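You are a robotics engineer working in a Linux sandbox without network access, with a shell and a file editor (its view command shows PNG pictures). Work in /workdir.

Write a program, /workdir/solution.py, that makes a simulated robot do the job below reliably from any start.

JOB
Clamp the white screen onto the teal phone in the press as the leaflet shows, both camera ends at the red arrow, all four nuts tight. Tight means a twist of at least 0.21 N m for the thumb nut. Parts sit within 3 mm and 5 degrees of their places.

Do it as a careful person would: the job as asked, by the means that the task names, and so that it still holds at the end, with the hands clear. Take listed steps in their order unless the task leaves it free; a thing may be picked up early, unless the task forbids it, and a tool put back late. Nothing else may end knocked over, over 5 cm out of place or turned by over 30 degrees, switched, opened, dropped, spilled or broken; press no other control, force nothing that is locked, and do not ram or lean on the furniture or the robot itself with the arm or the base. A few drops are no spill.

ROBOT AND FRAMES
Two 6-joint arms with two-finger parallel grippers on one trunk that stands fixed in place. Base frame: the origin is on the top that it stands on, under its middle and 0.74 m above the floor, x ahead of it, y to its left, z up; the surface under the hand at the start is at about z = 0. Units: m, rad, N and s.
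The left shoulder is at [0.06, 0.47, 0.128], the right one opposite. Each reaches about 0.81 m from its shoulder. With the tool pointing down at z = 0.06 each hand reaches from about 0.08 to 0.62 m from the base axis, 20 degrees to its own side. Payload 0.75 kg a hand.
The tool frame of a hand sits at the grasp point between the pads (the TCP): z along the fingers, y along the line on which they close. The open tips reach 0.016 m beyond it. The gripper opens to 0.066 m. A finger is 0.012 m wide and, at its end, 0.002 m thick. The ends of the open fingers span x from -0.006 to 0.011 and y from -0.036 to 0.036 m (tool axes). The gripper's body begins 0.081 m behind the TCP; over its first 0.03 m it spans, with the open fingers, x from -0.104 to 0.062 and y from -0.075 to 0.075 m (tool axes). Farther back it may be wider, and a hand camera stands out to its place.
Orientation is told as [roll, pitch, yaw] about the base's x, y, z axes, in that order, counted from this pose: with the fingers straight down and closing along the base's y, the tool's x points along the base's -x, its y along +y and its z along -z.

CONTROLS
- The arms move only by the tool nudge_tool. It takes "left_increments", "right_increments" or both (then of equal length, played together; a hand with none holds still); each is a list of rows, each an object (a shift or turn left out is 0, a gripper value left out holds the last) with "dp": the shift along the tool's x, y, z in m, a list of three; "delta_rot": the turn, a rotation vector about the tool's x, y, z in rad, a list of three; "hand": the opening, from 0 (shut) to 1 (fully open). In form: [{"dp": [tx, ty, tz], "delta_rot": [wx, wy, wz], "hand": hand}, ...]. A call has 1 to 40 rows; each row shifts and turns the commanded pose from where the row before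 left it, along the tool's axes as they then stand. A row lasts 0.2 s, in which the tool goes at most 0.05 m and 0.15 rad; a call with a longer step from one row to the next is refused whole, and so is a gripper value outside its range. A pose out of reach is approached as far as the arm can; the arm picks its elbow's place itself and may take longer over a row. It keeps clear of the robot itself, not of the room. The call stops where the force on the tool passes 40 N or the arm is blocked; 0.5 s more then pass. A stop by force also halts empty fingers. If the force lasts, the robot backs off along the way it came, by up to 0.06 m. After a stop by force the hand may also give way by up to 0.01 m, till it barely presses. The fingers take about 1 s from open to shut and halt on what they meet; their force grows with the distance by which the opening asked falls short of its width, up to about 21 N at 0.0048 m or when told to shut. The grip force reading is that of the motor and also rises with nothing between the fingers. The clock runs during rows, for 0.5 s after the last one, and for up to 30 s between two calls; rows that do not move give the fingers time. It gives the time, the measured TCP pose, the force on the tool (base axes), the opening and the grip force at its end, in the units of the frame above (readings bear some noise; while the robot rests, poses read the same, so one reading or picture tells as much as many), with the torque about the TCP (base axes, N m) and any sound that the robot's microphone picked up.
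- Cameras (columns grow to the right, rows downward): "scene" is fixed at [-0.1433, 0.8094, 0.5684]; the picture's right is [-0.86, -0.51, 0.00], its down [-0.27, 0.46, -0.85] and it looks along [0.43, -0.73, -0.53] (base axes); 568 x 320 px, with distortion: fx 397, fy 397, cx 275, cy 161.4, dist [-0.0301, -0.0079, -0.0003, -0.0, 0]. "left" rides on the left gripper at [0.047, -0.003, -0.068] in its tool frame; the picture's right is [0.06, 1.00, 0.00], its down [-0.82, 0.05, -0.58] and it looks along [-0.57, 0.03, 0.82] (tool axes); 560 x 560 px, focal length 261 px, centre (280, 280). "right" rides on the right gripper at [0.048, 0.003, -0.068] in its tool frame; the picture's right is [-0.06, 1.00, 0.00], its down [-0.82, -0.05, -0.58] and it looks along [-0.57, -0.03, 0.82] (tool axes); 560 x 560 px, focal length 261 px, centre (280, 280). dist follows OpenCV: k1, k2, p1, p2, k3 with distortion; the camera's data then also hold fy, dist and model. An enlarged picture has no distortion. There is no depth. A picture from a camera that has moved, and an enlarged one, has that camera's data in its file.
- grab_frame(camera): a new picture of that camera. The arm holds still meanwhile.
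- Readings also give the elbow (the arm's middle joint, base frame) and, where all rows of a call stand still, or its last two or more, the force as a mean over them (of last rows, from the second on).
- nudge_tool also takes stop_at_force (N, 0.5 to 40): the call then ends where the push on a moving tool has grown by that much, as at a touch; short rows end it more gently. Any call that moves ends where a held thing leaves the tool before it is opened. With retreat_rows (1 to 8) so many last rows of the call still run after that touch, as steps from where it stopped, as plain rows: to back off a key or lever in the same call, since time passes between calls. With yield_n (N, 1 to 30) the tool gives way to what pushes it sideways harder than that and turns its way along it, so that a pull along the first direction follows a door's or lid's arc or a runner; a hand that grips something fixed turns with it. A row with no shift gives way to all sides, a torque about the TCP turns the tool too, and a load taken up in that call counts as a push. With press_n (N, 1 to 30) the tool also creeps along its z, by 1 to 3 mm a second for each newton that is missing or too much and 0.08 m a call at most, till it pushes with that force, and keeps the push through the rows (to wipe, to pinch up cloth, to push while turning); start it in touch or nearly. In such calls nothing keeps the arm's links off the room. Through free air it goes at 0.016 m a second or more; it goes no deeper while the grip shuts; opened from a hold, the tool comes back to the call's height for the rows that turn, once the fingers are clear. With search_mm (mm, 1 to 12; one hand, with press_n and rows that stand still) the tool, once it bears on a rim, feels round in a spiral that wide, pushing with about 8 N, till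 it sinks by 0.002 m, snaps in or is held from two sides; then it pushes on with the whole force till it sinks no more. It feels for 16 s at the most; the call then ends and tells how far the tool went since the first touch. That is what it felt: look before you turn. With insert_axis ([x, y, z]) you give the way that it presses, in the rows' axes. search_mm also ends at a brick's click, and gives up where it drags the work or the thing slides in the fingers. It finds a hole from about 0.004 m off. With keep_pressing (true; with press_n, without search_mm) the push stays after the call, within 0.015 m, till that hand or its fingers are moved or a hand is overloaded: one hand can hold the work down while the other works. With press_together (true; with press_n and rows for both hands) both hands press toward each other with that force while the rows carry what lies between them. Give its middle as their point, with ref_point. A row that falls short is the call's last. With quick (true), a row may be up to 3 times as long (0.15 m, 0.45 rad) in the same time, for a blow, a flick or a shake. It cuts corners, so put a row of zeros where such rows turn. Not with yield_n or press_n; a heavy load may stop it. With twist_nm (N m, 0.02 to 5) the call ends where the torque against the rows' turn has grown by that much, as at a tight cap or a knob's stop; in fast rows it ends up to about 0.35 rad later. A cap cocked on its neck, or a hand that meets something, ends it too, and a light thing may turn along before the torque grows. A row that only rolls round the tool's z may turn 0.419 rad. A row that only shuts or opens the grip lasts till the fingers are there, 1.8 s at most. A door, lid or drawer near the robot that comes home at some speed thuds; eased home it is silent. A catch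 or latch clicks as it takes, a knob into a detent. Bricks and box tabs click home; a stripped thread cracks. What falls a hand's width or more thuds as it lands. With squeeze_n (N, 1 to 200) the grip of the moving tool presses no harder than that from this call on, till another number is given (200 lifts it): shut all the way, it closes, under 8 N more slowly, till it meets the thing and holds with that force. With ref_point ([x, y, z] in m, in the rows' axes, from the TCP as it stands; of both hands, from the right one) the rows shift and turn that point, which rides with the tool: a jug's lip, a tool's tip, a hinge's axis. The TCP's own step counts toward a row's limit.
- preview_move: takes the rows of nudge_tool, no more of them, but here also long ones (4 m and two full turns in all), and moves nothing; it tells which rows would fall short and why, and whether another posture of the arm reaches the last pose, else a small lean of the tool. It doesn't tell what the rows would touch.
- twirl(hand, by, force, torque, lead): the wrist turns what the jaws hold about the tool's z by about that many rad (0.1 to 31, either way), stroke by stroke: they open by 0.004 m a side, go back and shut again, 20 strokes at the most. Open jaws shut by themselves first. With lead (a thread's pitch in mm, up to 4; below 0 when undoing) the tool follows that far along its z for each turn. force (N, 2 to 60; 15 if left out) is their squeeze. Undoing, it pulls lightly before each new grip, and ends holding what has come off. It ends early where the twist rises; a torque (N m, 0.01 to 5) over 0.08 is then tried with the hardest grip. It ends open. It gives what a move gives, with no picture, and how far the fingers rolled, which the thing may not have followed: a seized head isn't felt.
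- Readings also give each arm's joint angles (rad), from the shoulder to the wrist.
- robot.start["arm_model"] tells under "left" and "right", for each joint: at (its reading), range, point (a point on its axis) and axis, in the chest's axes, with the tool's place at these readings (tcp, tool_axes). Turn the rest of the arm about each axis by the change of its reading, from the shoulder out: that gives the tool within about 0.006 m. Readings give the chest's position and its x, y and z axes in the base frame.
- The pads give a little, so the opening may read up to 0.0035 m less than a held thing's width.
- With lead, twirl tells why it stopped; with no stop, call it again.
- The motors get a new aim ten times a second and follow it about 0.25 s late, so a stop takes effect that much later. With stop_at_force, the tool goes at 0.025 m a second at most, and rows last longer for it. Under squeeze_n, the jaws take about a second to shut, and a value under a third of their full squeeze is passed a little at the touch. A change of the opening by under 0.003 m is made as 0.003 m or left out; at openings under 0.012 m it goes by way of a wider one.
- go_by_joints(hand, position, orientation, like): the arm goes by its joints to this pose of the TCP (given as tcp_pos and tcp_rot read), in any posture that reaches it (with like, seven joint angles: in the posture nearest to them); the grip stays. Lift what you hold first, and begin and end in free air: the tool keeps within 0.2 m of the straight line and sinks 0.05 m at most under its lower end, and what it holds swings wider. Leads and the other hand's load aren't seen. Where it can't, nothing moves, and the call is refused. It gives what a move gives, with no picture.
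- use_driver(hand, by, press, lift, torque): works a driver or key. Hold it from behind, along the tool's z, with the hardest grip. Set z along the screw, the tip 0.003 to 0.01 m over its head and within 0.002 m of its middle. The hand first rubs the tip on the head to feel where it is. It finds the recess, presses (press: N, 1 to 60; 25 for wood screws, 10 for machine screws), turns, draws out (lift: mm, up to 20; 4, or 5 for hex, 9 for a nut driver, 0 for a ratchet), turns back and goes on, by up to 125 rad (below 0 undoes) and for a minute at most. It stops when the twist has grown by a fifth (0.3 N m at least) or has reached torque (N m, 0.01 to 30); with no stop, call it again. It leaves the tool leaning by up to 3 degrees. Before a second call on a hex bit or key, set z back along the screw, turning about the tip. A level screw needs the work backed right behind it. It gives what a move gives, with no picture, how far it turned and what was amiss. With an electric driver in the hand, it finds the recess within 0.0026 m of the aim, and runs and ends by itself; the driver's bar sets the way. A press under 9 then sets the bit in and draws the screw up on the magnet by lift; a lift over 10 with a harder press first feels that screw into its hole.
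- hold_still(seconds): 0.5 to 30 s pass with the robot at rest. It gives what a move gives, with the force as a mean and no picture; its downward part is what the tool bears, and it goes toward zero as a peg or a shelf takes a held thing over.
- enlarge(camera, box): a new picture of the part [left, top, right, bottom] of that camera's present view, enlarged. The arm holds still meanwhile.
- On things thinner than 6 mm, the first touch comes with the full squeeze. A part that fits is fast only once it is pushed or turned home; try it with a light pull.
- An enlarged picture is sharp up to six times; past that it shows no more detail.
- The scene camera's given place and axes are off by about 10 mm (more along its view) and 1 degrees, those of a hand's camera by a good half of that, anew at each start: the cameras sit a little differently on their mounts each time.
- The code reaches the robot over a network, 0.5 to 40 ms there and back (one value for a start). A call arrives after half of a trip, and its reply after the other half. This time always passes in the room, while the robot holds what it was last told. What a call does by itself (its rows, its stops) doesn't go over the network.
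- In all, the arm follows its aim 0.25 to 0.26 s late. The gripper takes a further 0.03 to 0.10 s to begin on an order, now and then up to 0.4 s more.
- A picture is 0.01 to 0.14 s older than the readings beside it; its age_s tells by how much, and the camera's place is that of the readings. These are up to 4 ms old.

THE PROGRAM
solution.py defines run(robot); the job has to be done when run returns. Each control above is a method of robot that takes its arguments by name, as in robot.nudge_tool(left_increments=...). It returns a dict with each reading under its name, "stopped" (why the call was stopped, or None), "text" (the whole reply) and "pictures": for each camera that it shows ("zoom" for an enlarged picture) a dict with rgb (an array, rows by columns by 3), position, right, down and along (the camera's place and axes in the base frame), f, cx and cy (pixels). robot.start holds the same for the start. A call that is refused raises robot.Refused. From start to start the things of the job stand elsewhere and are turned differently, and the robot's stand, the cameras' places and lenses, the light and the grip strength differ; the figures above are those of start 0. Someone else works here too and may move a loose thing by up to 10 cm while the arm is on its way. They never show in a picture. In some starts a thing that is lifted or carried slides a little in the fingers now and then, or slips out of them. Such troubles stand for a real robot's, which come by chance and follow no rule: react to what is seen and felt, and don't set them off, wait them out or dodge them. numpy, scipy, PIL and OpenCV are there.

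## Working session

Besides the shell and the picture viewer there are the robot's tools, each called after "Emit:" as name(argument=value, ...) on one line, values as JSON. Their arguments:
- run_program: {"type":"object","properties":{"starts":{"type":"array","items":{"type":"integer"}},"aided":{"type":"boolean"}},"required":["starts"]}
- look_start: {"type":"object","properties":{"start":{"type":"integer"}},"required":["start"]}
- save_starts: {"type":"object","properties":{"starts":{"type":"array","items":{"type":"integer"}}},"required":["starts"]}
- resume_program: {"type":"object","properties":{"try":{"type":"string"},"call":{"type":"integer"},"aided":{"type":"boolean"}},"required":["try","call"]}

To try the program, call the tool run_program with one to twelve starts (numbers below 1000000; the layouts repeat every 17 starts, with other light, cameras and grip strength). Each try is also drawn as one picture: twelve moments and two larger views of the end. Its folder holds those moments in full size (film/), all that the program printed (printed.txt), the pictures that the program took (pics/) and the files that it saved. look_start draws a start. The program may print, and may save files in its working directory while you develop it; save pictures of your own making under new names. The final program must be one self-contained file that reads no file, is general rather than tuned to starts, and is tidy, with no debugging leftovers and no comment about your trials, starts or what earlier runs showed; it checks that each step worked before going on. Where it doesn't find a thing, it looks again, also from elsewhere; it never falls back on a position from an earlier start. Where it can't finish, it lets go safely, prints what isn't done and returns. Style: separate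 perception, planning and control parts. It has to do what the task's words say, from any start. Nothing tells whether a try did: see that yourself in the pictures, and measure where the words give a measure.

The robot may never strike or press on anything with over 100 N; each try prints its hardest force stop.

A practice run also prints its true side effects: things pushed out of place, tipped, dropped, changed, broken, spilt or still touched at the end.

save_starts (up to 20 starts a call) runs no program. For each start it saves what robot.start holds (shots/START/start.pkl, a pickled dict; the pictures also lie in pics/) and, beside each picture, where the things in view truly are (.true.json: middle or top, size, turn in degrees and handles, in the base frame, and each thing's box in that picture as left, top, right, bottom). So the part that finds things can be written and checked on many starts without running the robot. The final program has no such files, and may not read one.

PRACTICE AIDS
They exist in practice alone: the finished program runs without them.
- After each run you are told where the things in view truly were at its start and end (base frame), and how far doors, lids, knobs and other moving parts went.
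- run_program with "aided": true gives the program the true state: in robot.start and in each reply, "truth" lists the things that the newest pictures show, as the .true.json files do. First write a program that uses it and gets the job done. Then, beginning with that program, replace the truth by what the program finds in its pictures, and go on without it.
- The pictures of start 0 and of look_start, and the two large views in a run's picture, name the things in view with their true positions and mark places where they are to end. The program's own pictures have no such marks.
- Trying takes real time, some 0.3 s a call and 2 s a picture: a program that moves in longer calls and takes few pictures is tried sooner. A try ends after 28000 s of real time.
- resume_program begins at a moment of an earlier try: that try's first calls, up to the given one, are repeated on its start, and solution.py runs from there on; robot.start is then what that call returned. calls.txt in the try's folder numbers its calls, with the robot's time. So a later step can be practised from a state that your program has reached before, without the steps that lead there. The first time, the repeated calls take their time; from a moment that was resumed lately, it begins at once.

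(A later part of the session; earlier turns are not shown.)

```bash
cd /workdir; cat src/c_perception.py
```

```text
# ======================================================================================
# Perception
# ======================================================================================

def log_colours(rgb):
    """Redness, blueness and brightness, which a camera's cast and gain only shift."""
    logs = np.log(cv2.GaussianBlur(rgb.astype(np.float32), (0, 0), 0.7) + 8)
    return np.dstack([logs[..., 0] - logs[..., 1], logs[..., 2] - logs[..., 1], logs[..., 1]])


def label_colours(relative):
    """Names each pixel's colour, given relative to that of the table."""
    red, blue, bright = np.moveaxis(relative, -1, 0)
    rules = ((RED, (red > 0.5) & (blue > -0.4)),
             (YELLOW, (blue < -0.3) | ((blue < -0.15) & (bright > 0.25))),
             (BLUE, (blue > 0.52) & (blue > 0.25 - 0.4 * red)),
             (SLATE, (abs(red + 0.2) < 0.11) & (abs(blue - 0.3) < 0.085) & (abs(bright + 0.65) < 0.5)),
             (BLACK, (bright < -0.8) & (red > -0.85)),
             (CYAN, red < -1.45),
             (TEAL, (red < -0.6) & (blue < 0.45)),
             (TABLE, (abs(red) < 0.07) & (abs(blue + 0.02) < 0.075) & (bright > -0.8)),
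             (LIGHT, (abs(red + 0.05) < 0.1) & (abs(blue - 0.14) < 0.1) & (bright > -0.75)))
    return np.select([rule for _, rule in rules], [label for label, _ in rules], OTHER)


class View:
    """One picture of a hand camera, with the joint angles and finger gap it was taken at."""

    def __init__(self, picture, side, q, gap):
        self.rgb, self.side, self.q, self.gap = picture["rgb"], side, q, gap
        self.focal = picture["f"]
        self.centre = np.array([picture["cx"], picture["cy"]]) - 0.5
        self.size = np.array(self.rgb.shape[1::-1])
        self.image = self.labels = self.blocked = None
        self.levels = []

    def prepare(self, table_colour, mount=None):
        """Works out colours and edges; given the camera's mount, the fingers are blanked."""
        relative = log_colours(self.rgb) - table_colour
        self.labels = label_colours(relative)
        fingers = np.zeros(self.labels.shape, np.uint8)
        if mount is not None:
            for side in (1, -1):
                corners = transform(inv(mount), finger_corners(self.gap, side))
                corners[:, 2] = corners[:, 2].clip(8)
                cv2.fillConvexPoly(fingers, cv2.convexHull(self.project(corners).astype("i4")), 1)
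            reach = 2 * int(self.focal / 60) + 1
            fingers = cv2.dilate(fingers, np.ones((reach, reach))) & (relative[..., 2] < -0.8)
            fingers &= self.labels == BLACK
            fingers = cv2.dilate(cv2.morphologyEx(fingers, cv2.MORPH_OPEN, np.ones((3, 3))),
                                 np.ones((7, 7)))
        self.blocked = fingers > 0
        self.labels[self.blocked] = HIDDEN
        self.image = cv2.GaussianBlur(16 * np.sqrt(self.rgb.astype(np.float32) + 4), (0, 0), 0.7)
        gx, gy = (cv2.Sobel(self.image, -1, *order, scale=1 / 8) for order in ((1, 0), (0, 1)))
        gain = ~self.blocked / ((gx * gx + gy * gy).sum(2) + 20)
        layers = [(gx * gx - gy * gy).sum(2) * gain, (2 * gx * gy).sum(2) * gain]
        layers += [np.where(self.blocked, 0.35, self.labels == label) for label in range(HIDDEN)]
        stack = np.dstack(layers).astype(np.float32)
        self.levels = []
        for _ in range(6):
            level = cv2.copyMakeBorder(cv2.GaussianBlur(stack, (0, 0), 0.8), 1, 1, 1, 1,
                                       cv2.BORDER_CONSTANT)
            level[[0, -1], :, 2:] = level[:, [0, -1], 2:] = 0.3
            self.levels.append(level)
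            stack = cv2.pyrDown(stack)
            stack[..., :2] *= 1.7
        return self

    def project(self, points):
        return points[..., :2] / np.maximum(points[..., 2:], 1) * self.focal + self.centre

    def rays(self, pixels):
        return np.c_[(pixels - self.centre) / self.focal, np.ones(len(pixels))]

    def shows(self, points):
        """Which points, in the camera's frame, lie in the picture and clear of the fingers."""
        pixels = self.project(points)
        inside = (points[:, 2] > 10) & ((pixels > 3) & (pixels < self.size - 4)).all(1)
        x, y = pixels[inside].round().astype(int).T
        inside[inside] = ~self.blocked[y, x]
        return inside

    def look_up(self, level, poses, points, layers):
        """A layer's values where the points land under each of many poses."""
        pixels = self.project(points @ poses[:, :3, :3].transpose(0, 2, 1) + poses[:, None, :3, 3])
        stack = self.levels[level]
        x, y = ((pixels[..., k] / 2 ** level + 1.5).clip(0, stack.shape[1 - k] - 1).astype(int)
                for k in (0, 1))
        return [stack[y, x, layer] for layer in layers]

    def normals(self, place, edges):
        """The pixels of edge points and the unit normals of the edges there."""
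        points = transform(place, edges[:, :3])
        pixels = self.project(points)
        along = self.project(points + 0.1 * edges[:, 3:] @ place[:3, :3].T) - pixels
        along /= norm(along, axis=1, keepdims=True) + 1e-9
        return pixels, np.c_[-along[:, 1], along[:, 0]]

    def nearest_edges(self, pixels, normals, reach):
        """How far along each normal the likeliest edge lies, and whether there is one."""
        steps = np.arange(-reach - 2, reach + 3)
        along = np.c_[normals[:, 1], -normals[:, 0]]
        profile = 0
        for offset in (-1.5, -0.5, 0.5, 1.5):
            spots = ((pixels + offset * along)[:, None] + steps[:, None] * normals[:, None])
            profile += cv2.remap(self.image, spots.astype(np.float32), None, cv2.INTER_LINEAR,
                                 borderMode=cv2.BORDER_REPLICATE)
        slope = norm(profile[:, 2:] - profile[:, :-2], axis=2) / 14
        before, middle, after = slope[:, :-2], slope[:, 1:-1], slope[:, 2:]
        weight = ((middle >= before) & (middle > after) & (middle > 1.6)) * np.sqrt(
            middle.clip(0, 12)) * np.exp(-(steps[2:-2] / (0.8 * reach + 0.5)) ** 2)
        best = np.arange(len(pixels)), weight.argmax(1)
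        bend = np.minimum(before[best] - 2 * middle[best] + after[best], -1e-6)
        offsets = best[1] - reach + (0.5 * (before[best] - after[best]) / bend).clip(-1, 1)
        return offsets, weight[best] > 0


@dataclass
class Sighting:
    """A thing's pose in a camera's frame, and how well the picture bears it out."""
    place: np.ndarray
    information: np.ndarray
    support: float
    colour: float
    seen: float
    merit: float

    def good(self, seen=0.2, support=0.5):
        return self.support > support and self.colour > 0.55 and self.seen >= seen


class Matcher:
    """Finds a shape in a view near an expected pose: first by sampling, then by its edges.

    `screens` lists the shapes that may hide it, each with its pose in the camera's frame.
    """

    def __init__(self, view, shape, screens=()):
        self.view, self.shape = view, shape
        self.screens = [(screen, inv(place)) for screen, place in screens]
        self.random = np.random.default_rng(0)

    def visible(self, place):
        """The edge points and patches in sight, and their share of those facing the camera."""
        eye = inv(place)[:3, 3]
        edges = self.shape.edges_from(eye)
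        points = np.r_[edges[:, :3], self.shape.patches]
        facing = ~self.shape.hides(eye, points, -0.1)
        points = transform(place, points)
        shown = facing & self.view.shows(points)
        for screen, into in self.screens:
            shown[shown] = ~screen.hides(into[:3, 3], transform(into, points[shown]), 1.0)
        count = len(edges)
        return edges[shown[:count]], shown[count:], shown[:count].sum() / facing[:count].sum()

    def jacobian(self, place, points, normals):
        """How far points move along the normals, in pixels, with a twist of the shape."""
        seen = transform(place, points)
        slope = np.c_[normals, -(normals * seen[:, :2]).sum(1) / seen[:, 2]]
        slope = slope * self.view.focal / seen[:, 2:] @ place[:3, :3]
        return np.c_[slope, np.cross(points, slope)]

    def sample(self, place, root, edges, patches):
        """Anneals a crowd of poses over ever sharper maps; returns a few distinct leaders."""
        view = self.view
        edges = edges[::1 + len(edges) // 130]
        pixels, normals = view.normals(place, edges)
        motion = self.jacobian(place, edges[:, :3], normals) @ root
        _, strength, axes = np.linalg.svd(motion / np.sqrt(len(edges)), full_matrices=False)
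        strength = np.maximum(strength, 1e-6)
        root = root @ axes.T
        double = np.c_[normals[:, 0] ** 2 - normals[:, 1] ** 2, 2 * normals.prod(1)]
        coarsest = np.log2(max(1.0, min(strength[0] / 2, norm(np.ptp(pixels, axis=0)) / 24)))
        first = min(int(round(coarsest)), len(view.levels) - 1)
        crowd = np.r_[np.zeros((1, 6)), 1.2 * self.random.standard_normal((2500, 6))]
        for level in (first, *range(first, -1, -1)):
            twists = crowd @ root.T
            poses = np.tile(np.eye(4), (len(crowd), 1, 1))
            poses[:, :3, :3] = Rotation.from_rotvec(twists[:, 3:]).as_matrix()
            poses[:, :3, 3] = twists[:, :3]
            poses = place @ poses
            cosine, sine = view.look_up(level, poses, edges[:, :3], (0, 1))
            score = (cosine * double[:, 0] + sine * double[:, 1]).mean(1)
            if patches.any():
                score += 0.5 * view.look_up(level, poses, self.shape.patches[patches],
                                            [2 + self.shape.colours[patches]])[0].mean(1)
            order = np.argsort(0.004 * (crowd ** 2).sum(1) - score)
            leaders = []
            while len(order) and len(leaders) < 30:
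                leaders.append(order[0])
                apart = norm((crowd[order] - crowd[order[0]]) * strength, axis=1)
                order = order[apart > 0.8 * 2 ** level]
            spread = np.minimum(0.6 * 2 ** level / strength, 0.6)
            best = poses[leaders]
            crowd = np.repeat(crowd[leaders], 40, axis=0)
            jitter = spread * self.random.standard_normal(crowd.shape)
            jitter[::40] = 0
            crowd += jitter
        return best[[k for k in (0, 1, 4, 12) if k < len(best)]]

    def refine(self, place, expected, prior):
        """Pulls the shape's edges onto the picture's, with `prior` holding it to `expected`."""
        view = self.view
        for reach in (4, 3, 2, 2):
            if reach != 3:
                edges, patches, seen = self.visible(place)
            if len(edges) < 12:
                return None
            points = edges[:, :3]
            pixels, normals = view.normals(place, edges)
            offsets, found = view.nearest_edges(pixels, normals, reach)
            targets = pixels + offsets[:, None] * normals
            for _ in range(3):
                misses = ((targets - view.project(transform(place, points))) * normals).sum(1)
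                weights = found / (1 + (misses / (0.4 + 0.15 * reach)) ** 2) ** 2
                weights *= 16 * min(1.0, 30 / len(edges))
                jacobian = self.jacobian(place, points, normals)
                information = jacobian.T @ (jacobian * weights[:, None])
                strayed = to_twist(inv(expected) @ place)
                place = place @ from_twist(np.linalg.solve(
                    information + prior, jacobian.T @ (weights * misses) - prior @ strayed))
        support = np.mean(found & (abs(misses) < 0.7 + view.focal / 2500))
        colour = 1.0
        if patches.sum() > 3:
            x, y = view.project(transform(place, self.shape.patches[patches])).round().T
            shown = view.labels[y.clip(0, view.size[1] - 1).astype(int),
                                x.clip(0, view.size[0] - 1).astype(int)]
            colour = np.mean(shown == self.shape.colours[patches])
        merit = (support + 0.5 * colour) * seen ** 0.15 - 0.004 * strayed @ prior @ strayed
        return Sighting(place, information, support, colour, seen, merit)

    def locate(self, expected, covariance):
        """The best sighting, given the covariance of the twist from the expected pose."""
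        edges, patches, _ = self.visible(expected)
        if len(edges) < 12:
            return None
        covariance = covariance + 1e-9 * np.eye(6)
        starts = self.sample(expected, np.linalg.cholesky(covariance), edges, patches)
        return best_of(self.refine(start, expected, inv(covariance)) for start in starts)


def best_of(sightings):
    return max((s for s in sightings if s is not None), key=lambda s: s.merit, default=None)


def spread(shift, lift, tilt, yaw):
    """The covariance of a twist with these standard deviations."""
    return np.diag(np.square([shift, shift, lift, tilt, tilt, yaw]))


def adjoint(matrix):
    """Carries twists from the frame that `matrix` places into the frame it is placed in."""
    rotation = matrix[:3, :3]
    return np.block([[rotation, np.cross(matrix[:3, 3], rotation.T).T],
                     [np.zeros((3, 3)), rotation]])


def on_plane(camera, rays, height):
    """Where a camera's rays meet a level plane; those that miss it land far away."""
    ways = rays @ camera[:3, :3].T
    return camera[:3, 3] + ways * (height - camera[2, 3]) / np.minimum(ways[:, 2:], -1e-3)


def in_workspace(points):
    return (abs(points[..., 0] - 300) < 420) & (abs(points[..., 1]) < 660)


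def table_colour_of(views, cameras):
    """The table's colour as one camera renders it."""
    samples = []
    for view, camera in zip(views, cameras):
        pixels = grid(range(4, view.size[0], 8), range(4, view.size[1], 8))
        ground = on_plane(camera, view.rays(pixels), 0)
        x, y = pixels[(abs(ground[:, 0] - 250) < 230) & (abs(ground[:, 1]) < 500)].astype(int).T
        colours = log_colours(view.rgb)[y, x]
        samples.append(colours[(colours[:, 2] > np.log(80)) & (abs(colours[:, 0] - 0.05) < 0.2)
                               & (abs(colours[:, 1] + 0.2) < 0.22)])
    return np.median(np.vstack(samples), axis=0)


def guesses(view, camera, kind, height, allowed):
    """Level poses at which a view's colours suggest a thing of this kind, with their scores.

    `allowed` tells for an array of points whether the thing's anchor may be there.
    """
    (anchor, colour), shape = kind.anchor, kind.shape
    step, reach = np.clip(kind.radius / 18, 2.0, 8), 480 if kind in SMALL else 620
    spots = on_plane(camera, view.rays(np.argwhere(view.labels == colour)[:, ::-1]),
                     height + anchor[2])
    spots = spots[in_workspace(spots) & (norm(spots - camera[:3, 3], axis=1) < reach)]
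    spots = np.unique((spots / step).round(), axis=0) * step
    spots = spots[allowed(spots), :2]
    if not len(spots):
        return []
    count = int(np.clip(kind.period * kind.radius / 6, 1, 90))
    turns = np.array([level_pose(0, 0, height, kind.period * k / count) for k in range(count)])
    poses = np.repeat(turns[None], len(spots), axis=0)
    poses[..., :2, 3] = spots[:, None] - turns[:, :2, :3] @ anchor
    poses = poses.reshape(-1, 4, 4)
    upper = ~shape.hides(np.array([0, 0, 1e4]), shape.patches, -0.1)
    level = 0 if kind in SMALL else 1
    scores = np.concatenate([view.look_up(level, inv(camera) @ some, shape.patches[upper],
                                          [2 + shape.colours[upper]])[0].mean(1)
                             for some in np.array_split(poses, 1 + len(poses) // 8000)])
    poses, scores = poses[scores > 0.15], scores[scores > 0.15]
    table, mat = view.look_up(level, inv(camera) @ poses, kind.surroundings, (2 + TABLE, 2 + CYAN))
    scores = np.sqrt(scores) * (0.25 + 0.75 * (table + mat).mean(1))
    order = np.argsort(-scores)
    order = order[scores[order] > (0.6 if kind in SMALL else 0.3)]
    found = []
    while len(order) and len(found) < 6:
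        found.append((scores[order[0]], poses[order[0]]))
        order = order[norm(poses[order, :2, 3] - poses[order[0], :2, 3], axis=1)
                      > min(kind.radius + 6, 40)]
    return found


class Calibration:
    """A Kalman filter over where the hands and cameras truly are, and over the press's place.

    Each arm has offsets on its joints, a give under its own weight, a twist of its stand and a
    twist of its camera's mount.
    """

    ARM_SPREAD = np.r_[0.03, 0.02, 0.02, 0.06, 0.06, 0.06, 0.002, 0.003, 0.015, 0.015,
                       5, 5, 4, 0.008, 0.008, 0.01, 4.5, 4.5, 6.5, 0.012, 0.012, 0.012]
    JITTER = spread(0.3, 0.3, 0.0016, 0.0012)

    def __init__(self, linkages, mounts):
        self.linkages, self.mounts = linkages, mounts
        size = len(self.ARM_SPREAD)
        self.slots = {side: slice(3 + k * size, 3 + (k + 1) * size) for k, side in enumerate(mounts)}
        self.state = np.zeros(3 + 2 * size)
        self.covariance = np.diag(np.r_[0, 0, 0, self.ARM_SPREAD, self.ARM_SPREAD] ** 2)

    def _errors(self, side, q, state):
        values = (self.state if state is None else state)[self.slots[side]]
        linkage = self.linkages[side]
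        offsets = values[:6] + np.r_[0, values[6:10] * linkage.gravity_torques(q), 0]
        return offsets, pose(linkage.shoulder) @ from_twist(values[10:16]) @ pose(-linkage.shoulder)

    def tool(self, side, q, state=None):
        offsets, stand = self._errors(side, q, state)
        return stand @ self.linkages[side].forward(q + offsets)

    def joints(self, side, tool):
        """The joint readings at which the tool truly has this pose, or None."""
        _, stand = self._errors(side, np.zeros(6), None)
        q = self.linkages[side].inverse(inv(stand) @ tool)
        return None if q is None else q - self._errors(side, q, None)[0]

    def mount(self, side, state=None):
        values = (self.state if state is None else state)[self.slots[side]]
        return self.mounts[side] @ from_twist(values[16:])

    def camera(self, view, state=None):
        return self.tool(view.side, view.q, state) @ self.mount(view.side, state)

    def press(self, state=None):
        x, y, yaw = (self.state if state is None else state)[:3]
        return level_pose(x, y, 0, yaw)

    def loosen_press(self, shift, yaw, place=None):
        """Allows for the press having moved, to about `place` if that is given."""
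        if place is not None:
            self.state[:3] = (*place[:2, 3], yaw_of(place))
        self.covariance[:3, :3] += np.diag(np.square([shift, shift, yaw]))

    def _linearise(self, predict, state):
        expected = predict(state)
        steps = 1e-5 * np.eye(len(state))
        back = inv(expected)
        return expected, np.array([to_twist(back @ predict(state + s)) for s in steps]).T / 1e-5

    def expect(self, side, predict):
        """A predicted pose in the camera's frame, its covariance, and the part due to jitter."""
        expected, jacobian = self._linearise(predict, self.state)
        carry = adjoint(inv(self.mount(side) @ expected))
        jitter = carry @ self.JITTER @ carry.T
        return expected, jacobian @ self.covariance @ jacobian.T + jitter, jitter

    def learn(self, predict, sighting, jitter):
        noise = inv(sighting.information + 1e-4 * np.eye(6)) + jitter
        state = self.state
        for _ in range(3):
            expected, jacobian = self._linearise(predict, state)
            surprise = to_twist(inv(expected) @ sighting.place) + jacobian @ (state - self.state)
            gain = self.covariance @ jacobian.T @ inv(jacobian @ self.covariance @ jacobian.T + noise)
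            state = self.state + gain @ surprise
        keep = np.eye(len(state)) - gain @ jacobian
        self.state = state
        self.covariance = keep @ self.covariance @ keep.T + gain @ noise @ gain.T
```

```bash
cd /workdir; cat src/d_world.py src/e_planning.py
```

```text
@dataclass(eq=False)
class Part:
    """A thing of the job: loose at `place`, fitted at `seat` in the press's frame, or held."""
    kind: Kind
    place: np.ndarray
    seat: np.ndarray = None
    held: bool = False


class World:
    """What the robot believes about the press and the parts, kept up from pictures."""

    def __init__(self, calibration):
        self.calibration = calibration
        self.table_colours = {}
        self.fixtures = [(STAND, np.eye(4))]
        self.parts = []
        self.has_press = False

    def prepare(self, view):
        return view.prepare(self.table_colours[view.side], self.calibration.mount(view.side))

    def loose(self, kind=None):
        return [part for part in self.parts if part.seat is None and not part.held
                and kind in (None, part.kind)]

    def fitted(self, kind):
        return [part for part in self.parts if part.seat is not None and part.kind is kind]

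    def free_seats(self, kind):
        return [seat for seat in seats_of(kind)
                if all(norm((part.seat - seat)[:2, 3]) > 20 for part in self.fitted(kind))]

    def place_of(self, part):
        return part.place if part.seat is None else self.calibration.press() @ part.seat

    def things(self, without=()):
        """The kind and pose of everything that stands on the table."""
        things = self.fixtures + [(part.kind, self.place_of(part)) for part in self.parts
                                  if not part.held and part not in without]
        if self.has_press and BASE not in without:
            things.append((BASE, self.calibration.press()))
        return things

    def matcher(self, view, shape, without=(), carried=None):
        """A matcher that knows what is in the way; `carried` is a kind and its pose in the tool."""
        into = inv(self.calibration.camera(view))
        screens = [(kind.shape, into @ place) for kind, place in self.things(without)]
        if carried:
            screens.append((carried[0].shape, inv(self.calibration.mount(view.side)) @ carried[1]))
        return Matcher(view, shape, screens)

    def candidates(self, views, kind, height, without=()):
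        """Guesses at a kind over several views, best first, clear of what is known to be there."""
        things = [(other.shape, inv(place)) for other, place in self.things(without)]
        found = []
        for view in views:
            camera = self.calibration.camera(view)

            def allowed(points):
                return ~np.any([shape.hides(transform(into, camera[:3, 3]),
                                            transform(into, points), 2.0)
                                for shape, into in things], axis=0)
            found += [(score - norm(place[:3, 3] - camera[:3, 3]) / 2000, place, view)
                      for score, place in guesses(view, camera, kind, height, allowed)]
        return [entry[1:] for entry in sorted(found, key=lambda entry: -entry[0])]

    def learn_mount(self, view):
        """Learns where a camera sits on its hand from how it sees the fingers."""
        def predict(state):
            return inv(self.calibration.mount(view.side, state))
        view.prepare(self.table_colours[view.side])
        expected, covariance, _ = self.calibration.expect(view.side, predict)
        sighting = Matcher(view, fingers_shape(view.gap)).locate(expected, covariance)
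        if sighting is None or not sighting.good():
            return False
        self.calibration.learn(predict, sighting, spread(0.1, 0.1, 0.002, 0.002))
        return True

    def _press_from(self, view):
        return lambda state: inv(self.calibration.camera(view, state)) @ self.calibration.press(state)

    def sight_press(self, view, carried=None):
        """The press's pose as this view has it, or None; the calibration learns from it."""
        predict = self._press_from(view)
        expected, covariance, jitter = self.calibration.expect(view.side, predict)
        sighting = self.matcher(view, BASE.shape, [BASE], carried).locate(expected, 2 * covariance)
        if sighting is None or not sighting.good(0.1, 0.6):
            return None
        self.calibration.learn(predict, sighting, jitter)
        return self.calibration.camera(view) @ sighting.place

    def find_press(self, views):
        """Looks for the press anywhere in these views."""
        fitted = [BASE] + [part for part in self.parts if part.seat is not None]
        for place, view in self.candidates(views, BASE, 0, fitted)[:8]:
            camera = self.calibration.camera(view)
            _, covariance, _ = self.calibration.expect(
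                view.side, lambda state: inv(self.calibration.camera(view, state)) @ place)
            matcher = self.matcher(view, BASE.shape, fitted)
            sighting = best_of(matcher.locate(inv(camera) @ place @ level_pose(0, 0, 0, turn),
                                              0.3 * covariance + spread(6, 3, 0.01, 0.06))
                               for turn in (0, np.pi))
            if sighting and sighting.good(0.4, 0.6):
                self.calibration.loosen_press(100, 0.5, camera @ sighting.place)
                predict = self._press_from(view)
                self.calibration.learn(predict, sighting,
                                       self.calibration.expect(view.side, predict)[2])
                self.has_press = True
                return True
        return False

    def find_leaflet(self, views):
        """Looks for the leaflet's board, which faces the robot and has to be kept clear of."""
        self.fixtures = self.fixtures[:1]
        shape = LEAFLET.shape
        poses = np.array([level_pose(x, y, 0, yaw) for x in range(400, 760, 10)
                          for y in range(-280, 290, 16) for yaw in np.arange(-0.6, 0.61, 0.06)])
        intos = [inv(self.calibration.camera(view)) for view in views]
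        scores = sum(view.look_up(2, into @ poses, shape.patches, [2 + shape.colours])[0].mean(1)
                     for view, into in zip(views, intos))
        place, best = poses[scores.argmax()], 0.0
        for view in views:
            sighting = self.sight(view, LEAFLET, place, spread(9, 3, 0.015, 0.04))
            if sighting and sighting.seen * sighting.support > best:
                best = sighting.seen * sighting.support
                seen = self.calibration.camera(view) @ sighting.place
                self.fixtures[1:] = [(LEAFLET, levelled(seen, 0))]
        return best > 0

    def sight(self, view, kind, place, covariance, without=(), turns=(0,)):
        """A sighting of a thing near `place`, or of its best turn about its own axis."""
        matcher = self.matcher(view, kind.shape, without)
        expected = inv(self.calibration.camera(view)) @ place
        sighting = best_of(matcher.locate(expected @ level_pose(0, 0, 0, turn), covariance)
                           for turn in turns)
        return sighting if sighting is not None and sighting.good(support=0.42) else None

    def sight_held(self, view, kind, held, covariance):
        """The pose in the tool of a thing that is held about at `held`, or None."""
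        mount = self.calibration.mount(view.side)
        sighting = Matcher(view, kind.shape).locate(inv(mount) @ held, covariance)
        return mount @ sighting.place if sighting is not None and sighting.good() else None

    def in_plain_sight(self, view, part):
        into = inv(self.calibration.camera(view))
        return (norm((into @ part.place)[:3, 3]) < 330 and
                self.matcher(view, part.kind.shape, [part]).visible(into @ part.place)[2] > 0.9)

    def scan(self, views, kind):
        """Brings the loose things of a kind up to date from these views."""
        known, found = self.loose(kind), []
        for place, view in self.candidates(views, kind, kind.rest, known)[:30]:
            eye = self.calibration.camera(view)[:3, 3]
            sight_line = place[:3, 3] - eye
            if any(norm(np.cross(other[:3, 3] - eye, sight_line)) / norm(sight_line)
                   < kind.radius + 0.02 * norm(sight_line) for other in found):
                continue
            turns = np.arange(4) * TURN / 4 if kind is BLOCK else (0,)
            turning = min(0.25, 6 / kind.radius) if kind.period else 0
            sighting = self.sight(view, kind, place, spread(3, 2, 0.012, turning), known, turns)
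            if sighting and sighting.seen > 0.5:
                place = levelled(self.calibration.camera(view) @ sighting.place, kind.rest)
                if not any(overlaps(kind, other, place) for other in found):
                    found.append(place)
                if kind not in SMALL:
                    break
        for part in known:
            same = [k for k, place in enumerate(found) if overlaps(kind, part.place, place)]
            if same:
                part.place = nearest_turn(kind, found.pop(same[0]), part.place)
            elif found and kind not in SMALL or any(self.in_plain_sight(v, part) for v in views):
                self.parts.remove(part)
        self.parts += [Part(kind, place) for place in found]


def overlaps(kind, place, other):
    return norm((place - other)[:2, 3]) < min(kind.radius + 6, 40)


def nearest_turn(kind, place, like):
    """Of the poses in which a thing looks as at `place`, the one turned most like `like`."""
    turn = wrap(yaw_of(inv(place) @ like))
    return place @ level_pose(0, 0, 0, turn - wrap(turn, kind.period) if kind.period else turn)


# ======================================================================================
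# Planning
# ======================================================================================

WIDE_OPEN = 66.0
TRAVEL_HEIGHT = 72.0


@dataclass
class Grip:
    """How a kind is held.

    `spots` are the places between the pads with the way the hand faces, `tips` the height of
    the fingertips over the thing's bottom, `spare` how much wider than the thing the fingers
    open, and `entry` how far over its seat it first meets what guides it in.
    """
    width: float
    spots: list
    tips: float
    spare: float
    squeeze: float
    entry: float
    tilts: tuple = (0, 6, -6, 12, -12, 18, -18, 24, -24, 30)


def flat_grip(kind, squeeze):
    walls = BASE_TOP - POCKET_DEPTH + BLOCK_HEIGHT
    return Grip(58, [(0, 0, 0), (0, 0, np.pi)], -2.0, 8, squeeze, walls - seats_of(kind)[0][2, 3])


GRIPS = {
    BLOCK: Grip(24, [(8, 0, 0), (8, 0, np.pi), (0, 8, np.pi / 2), (0, 8, -np.pi / 2)],
                11.0, 14, 200, POCKET_DEPTH),
    SLEEVE: Grip(17.9, [(0, 0, k * TURN / 12) for k in range(12)], 10.0, 16, 200,
                 STUD_TOP - BASE_TOP),
    NUT: Grip(27, [(0, 0, (k + 0.5) * TURN / 12) for k in range(12)], 5.5, 14, 200, 7.5),
    PLATE: Grip(18, [(0, 0, 0), (0, 0, np.pi)], 18.0, 20, 200, STUD_TOP - BASE_TOP - SLEEVE_HEIGHT),
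    **{kind: flat_grip(kind, 12) for kind in FLATS},
}


def grasps(kind, tilt):
    """The tool's poses in a thing's frame that hold it with this tilt."""
    grip = GRIPS[kind]
    contact = (PAD_CENTRE, 0, FINGER_TIP - min(kind.height - grip.tips, 14) / 2)
    for x, y, facing in grip.spots:
        axes = tool_axes(facing, tilt)
        lowest = transform(pose(rotation=axes), finger_corners(0, 1))[:, 2].min()
        yield pose((*((x, y) - (axes @ contact)[:2]), grip.tips - lowest), axes)


def turns_of(kind, place):
    """All poses in which a thing looks as it does at `place`."""
    count = round(TURN / kind.period) if kind.period else 12
    return [place @ level_pose(0, 0, 0, k * TURN / count) for k in range(count)]


def box_points(x0, x1, half_y, z0, z1):
    return np.array(list(itertools.product(np.linspace(x0, x1, 4), np.linspace(-half_y, half_y, 5),
                                           np.linspace(z0, z1, 3))))


def finger_points():
    """Points all over the hull of one shut finger."""
    sections = finger_corners(0, 1).reshape(3, 4, 3)[:, [0, 1, 3, 2]]
    points = []
    for back in (0, 3, 6, 10, 14, 19, 24, 30, 38, 48, 60, 75):
        share = np.interp(back, (0, 38, 75), (0, 1, 2))
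        k = min(int(share), 1)
        ring = sections[k] + (share - k) * (sections[k + 1] - sections[k])
        for start, end in zip(ring, np.roll(ring, 1, 0)):
            points += list(np.linspace(start, end, int(norm(end - start) / 6) + 2)[:-1])
    return np.array(points)


FINGER_POINTS = finger_points()
BODY_POINTS = np.vstack([box_points(-35, 35, 75, -130, -81), box_points(-104, -30, 30, -111, -81),
                         box_points(-130, -30, 30, -165, -105), box_points(30, 62, 24, -111, -58),
                         box_points(-40, 40, 40, -230, -130)])
BODY_MARGIN = 8.0


@dataclass
class Transfer:
    """One arm takes a part with `grasp`, the tool's pose in the part, to the pose `goal`.

    With `seat` given, that is the goal in the press's frame; otherwise it lies on the table.
    """
    cost: float
    side: str
    part: Part
    grasp: np.ndarray
    goal: np.ndarray
    seat: np.ndarray = None


class Planner:
    """Chooses arms, grasps and ways that are within reach and clear of everything known."""

    def __init__(self, world):
        self.world, self.calibration = world, world.calibration

    def clearance(self, tool, gap, without=(), carried=None):
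        """The least distance of the hand, and of what it carries, from the things around."""
        finger = FINGER_POINTS + (0, gap / 2, 0)
        points = [finger, finger * (1, -1, 1), BODY_POINTS]
        margins = [np.zeros(2 * len(finger)), np.full(len(BODY_POINTS), BODY_MARGIN)]
        if carried:
            kind, held = carried
            points.append(transform(held, kind.outline))
            margins.append(np.zeros(len(kind.outline)))
        points, margins = transform(tool, np.vstack(points)), np.concatenate(margins)
        least = 30.0
        for kind, place in self.world.things(without):
            local = transform(inv(place), points)
            near = (norm(local[:, :2], axis=1) < kind.radius + 30) & (local[:, 2] < kind.height + 30)
            if near.any():
                least = min(least, (kind.shape.distance(local[near]) - margins[near]).min())
        return least

    def strain(self, side, tool):
        """How awkward a pose is for an arm; infinite when it cannot be had."""
        q = self.calibration.joints(side, tool)
        if q is None or (q < Linkage.LOW + 0.1).any() or (q > Linkage.HIGH - 0.1).any():
            return np.inf
        bend = q[2] - Linkage.ELBOW_BEND
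        if bend < 0.35 or q[4] < 0.3:
            return np.inf
        return 4 * max(0, 0.8 - bend) ** 2 + 0.04 * q[5] ** 2 + max(0, abs(q[5]) - 2.5)

    def descent_cost(self, side, tool, rise, gap, without):
        """The cost of coming straight down to a pose from `rise` above it."""
        cost = max(self.strain(side, raised(tool, height)) for height in (0, rise))
        if cost == np.inf:
            return cost
        room = self.clearance(tool, gap, without)
        if room < 1.0 or self.clearance(raised(tool, rise), WIDE_OPEN, without) < 1.0:
            return np.inf
        return cost + 0.25 * max(0, 4.5 - room) ** 2

    def transfer(self, parts, goals, sides=("left", "right")):
        """The best way to bring any of these parts to any of these poses, or None."""
        kind = parts[0].kind
        grip, best, known = GRIPS[kind], None, {}

        def cost_at(side, place, grasp, gap, without):
            tool = place @ grasp
            key = side, (tool.round(2) + 0.0).tobytes()
            if key not in known:
                known[key] = self.descent_cost(side, tool, self.rise(kind, place), gap, without)
            return known[key]

        for tilt in np.radians(grip.tilts):
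            leaning = 6 * tilt ** 2
            if best and best.cost < leaning:
                break
            for side, grasp in itertools.product(sides, grasps(kind, tilt)):
                take, part = min(((cost_at(side, p.place, grasp, grip.width + grip.spare, [p]), p)
                                  for p in parts), key=lambda entry: entry[0])
                if take == np.inf:
                    continue
                for goal in (turn for goal in goals for turn in turns_of(kind, goal)):
                    cost = leaning + take + cost_at(side, raised(goal, max(0, 4 - grip.tips)), grasp,
                                                    grip.width + 6, [part])
                    if cost < (best.cost if best else np.inf):
                        best = Transfer(cost, side, part, grasp, goal)
        return best

    def rise(self, kind, place):
        """How far over a pose a thing of this kind travels."""
        height = TRAVEL_HEIGHT + (28 if self.world.fitted(PLATE) else 0)
        return max(height - place[2, 3], 25)

    def fitting(self, parts, seats, sides=("left", "right")):
        """The next transfer toward a seat: straight there, or to where the other arm takes over."""
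        press = self.calibration.press()
        goals = [press @ seat for seat in seats]
        direct = self.transfer(parts, goals, sides)
        if direct is None or direct.cost > 2.2:
            by_table = self.hand_over(parts, goals, sides)
            if by_table and (direct is None or by_table.cost + 1.5 < direct.cost):
                return by_table
        if direct:
            direct.seat = inv(press) @ direct.goal
        return direct

    def free_spots(self, part, near):
        """Places on the table with room all round for a part and the fingers, nearest first."""
        spots = grid(range(120, 500, 20), range(-420, 421, 20))
        spots = spots[np.argsort(norm(spots - near, axis=1))]
        room = np.full(len(spots), np.inf)
        for kind, place in self.world.things([part]):
            local = transform(inv(place), np.c_[spots, np.full(len(spots), kind.rest + 1)])
            room = np.minimum(room, kind.shape.distance(local) - (25 if kind in FLATS else 0))
        return spots[room > part.kind.radius + 22]

    def hand_over(self, parts, goals, sides):
        """A transfer to a spot on the table from which one of `sides` reaches a goal well."""
        part, best = min(parts, key=lambda p: abs(p.place[1, 3])), None
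        yaws = np.arange(4) * TURN / 8 if part.kind not in (NUT, SLEEVE) else (0,)
        for near in ((200, 0), (200, -70), (200, 70), (300, -260), (300, 260)):
            for spot, yaw in itertools.product(self.free_spots(part, near)[:1], yaws):
                first = self.transfer([part], [level_pose(*spot, 0, yaw)])
                if first is None or best and first.cost > best.cost:
                    continue
                before, part.place = part.place, first.goal
                second = self.transfer([part], goals, sides)
                part.place = before
                if second and (best is None or first.cost + second.cost < best.cost):
                    first.cost += second.cost
                    best = first
            if best and best.cost < 0.6:
                break
        return best

    def route(self, side, start, end, gap, carried=None):
        """Joint angles along a clear way from one posture to another, or None."""
        linkage = self.calibration.linkages[side]

        def leg(a, b):
            heights = [linkage.forward(q)[2, 3] for q in (a, b)]
            travel = max(abs(b - a).max() / 0.09, abs(b - a)[0] / 0.06, 1)
            path = []
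            for share in np.linspace(0, 1, int(np.ceil(travel)) + 1)[1:]:
                q = a + share * (b - a)
                tool = linkage.forward(q)
                sag = np.interp(share, (0, 1), heights) - tool[2, 3]
                level = linkage.inverse(raised(tool, sag)) if sag > 0 else None
                path.append(q if level is None else level)
            return path

        def lifted(q, height):
            tool = linkage.forward(q)
            inward = np.r_[linkage.shoulder[:2] - tool[:2, 3], 0] / 600
            for pull in range(0, 200, 20):
                higher = linkage.inverse(shifted(raised(tool, height), pull * inward))
                if higher is not None and higher[2] > 0.55:
                    return higher
            return q

        def room(q):
            return self.clearance(self.calibration.tool(side, q), gap, (), carried)

        needed = min(8.0, room(start) - 1, room(end) - 1)
        turn = np.clip((start[0] + end[0]) / 2, -1, 1)
        inner = linkage.inverse(pose(linkage.shoulder + rot_z(turn) @ (260, 0, 90), tool_axes(turn)))
        for stops in ([], *([lifted(start, h), lifted(end, h)] for h in (35, 90)),
                      [lifted(start, 50), inner, lifted(end, 50)]):
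            stops = [start, *stops, end]
            path = [q for a, b in zip(stops, stops[1:]) for q in leg(a, b)]
            if all(room(q) >= needed for q in path):
                return path
        return None

    def viewpoint(self, side, target, distance, swing=0.0, tilt=0.0, carried=None):
        """Joint angles at which the camera sees a point below its fingertips, or None.

        The hand faces away from its shoulder, but for `swing`.
        """
        away = np.subtract(target, SHOULDERS[side])
        eye = self.calibration.mount(side)[:3, 3]
        for more, ahead in itertools.product((0, 0.2, 0.4), (0.22, 0.4)):
            axes = tool_axes(np.arctan2(away[1], away[0]) + swing, tilt + more)
            tool = pose(target - axes @ (eye + distance * np.array([-np.sin(ahead), 0, np.cos(ahead)])),
                        axes)
            if self.strain(side, tool) < np.inf and self.clearance(tool, WIDE_OPEN, (), carried) > 15:
                return self.calibration.joints(side, tool)
        return None

    def outlook(self, side, bearing, radius, height, tilt):
        """Joint angles with the tool at a bearing toward the other arm, in degrees like `tilt`."""
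        turn = np.radians(bearing if side == "right" else -bearing)
        spot = (*SHOULDERS[side][:2], height) + rot_z(turn) @ (radius, 0, 0)
        return self.calibration.linkages[side].inverse(pose(spot, tool_axes(turn, np.radians(tilt))))
```

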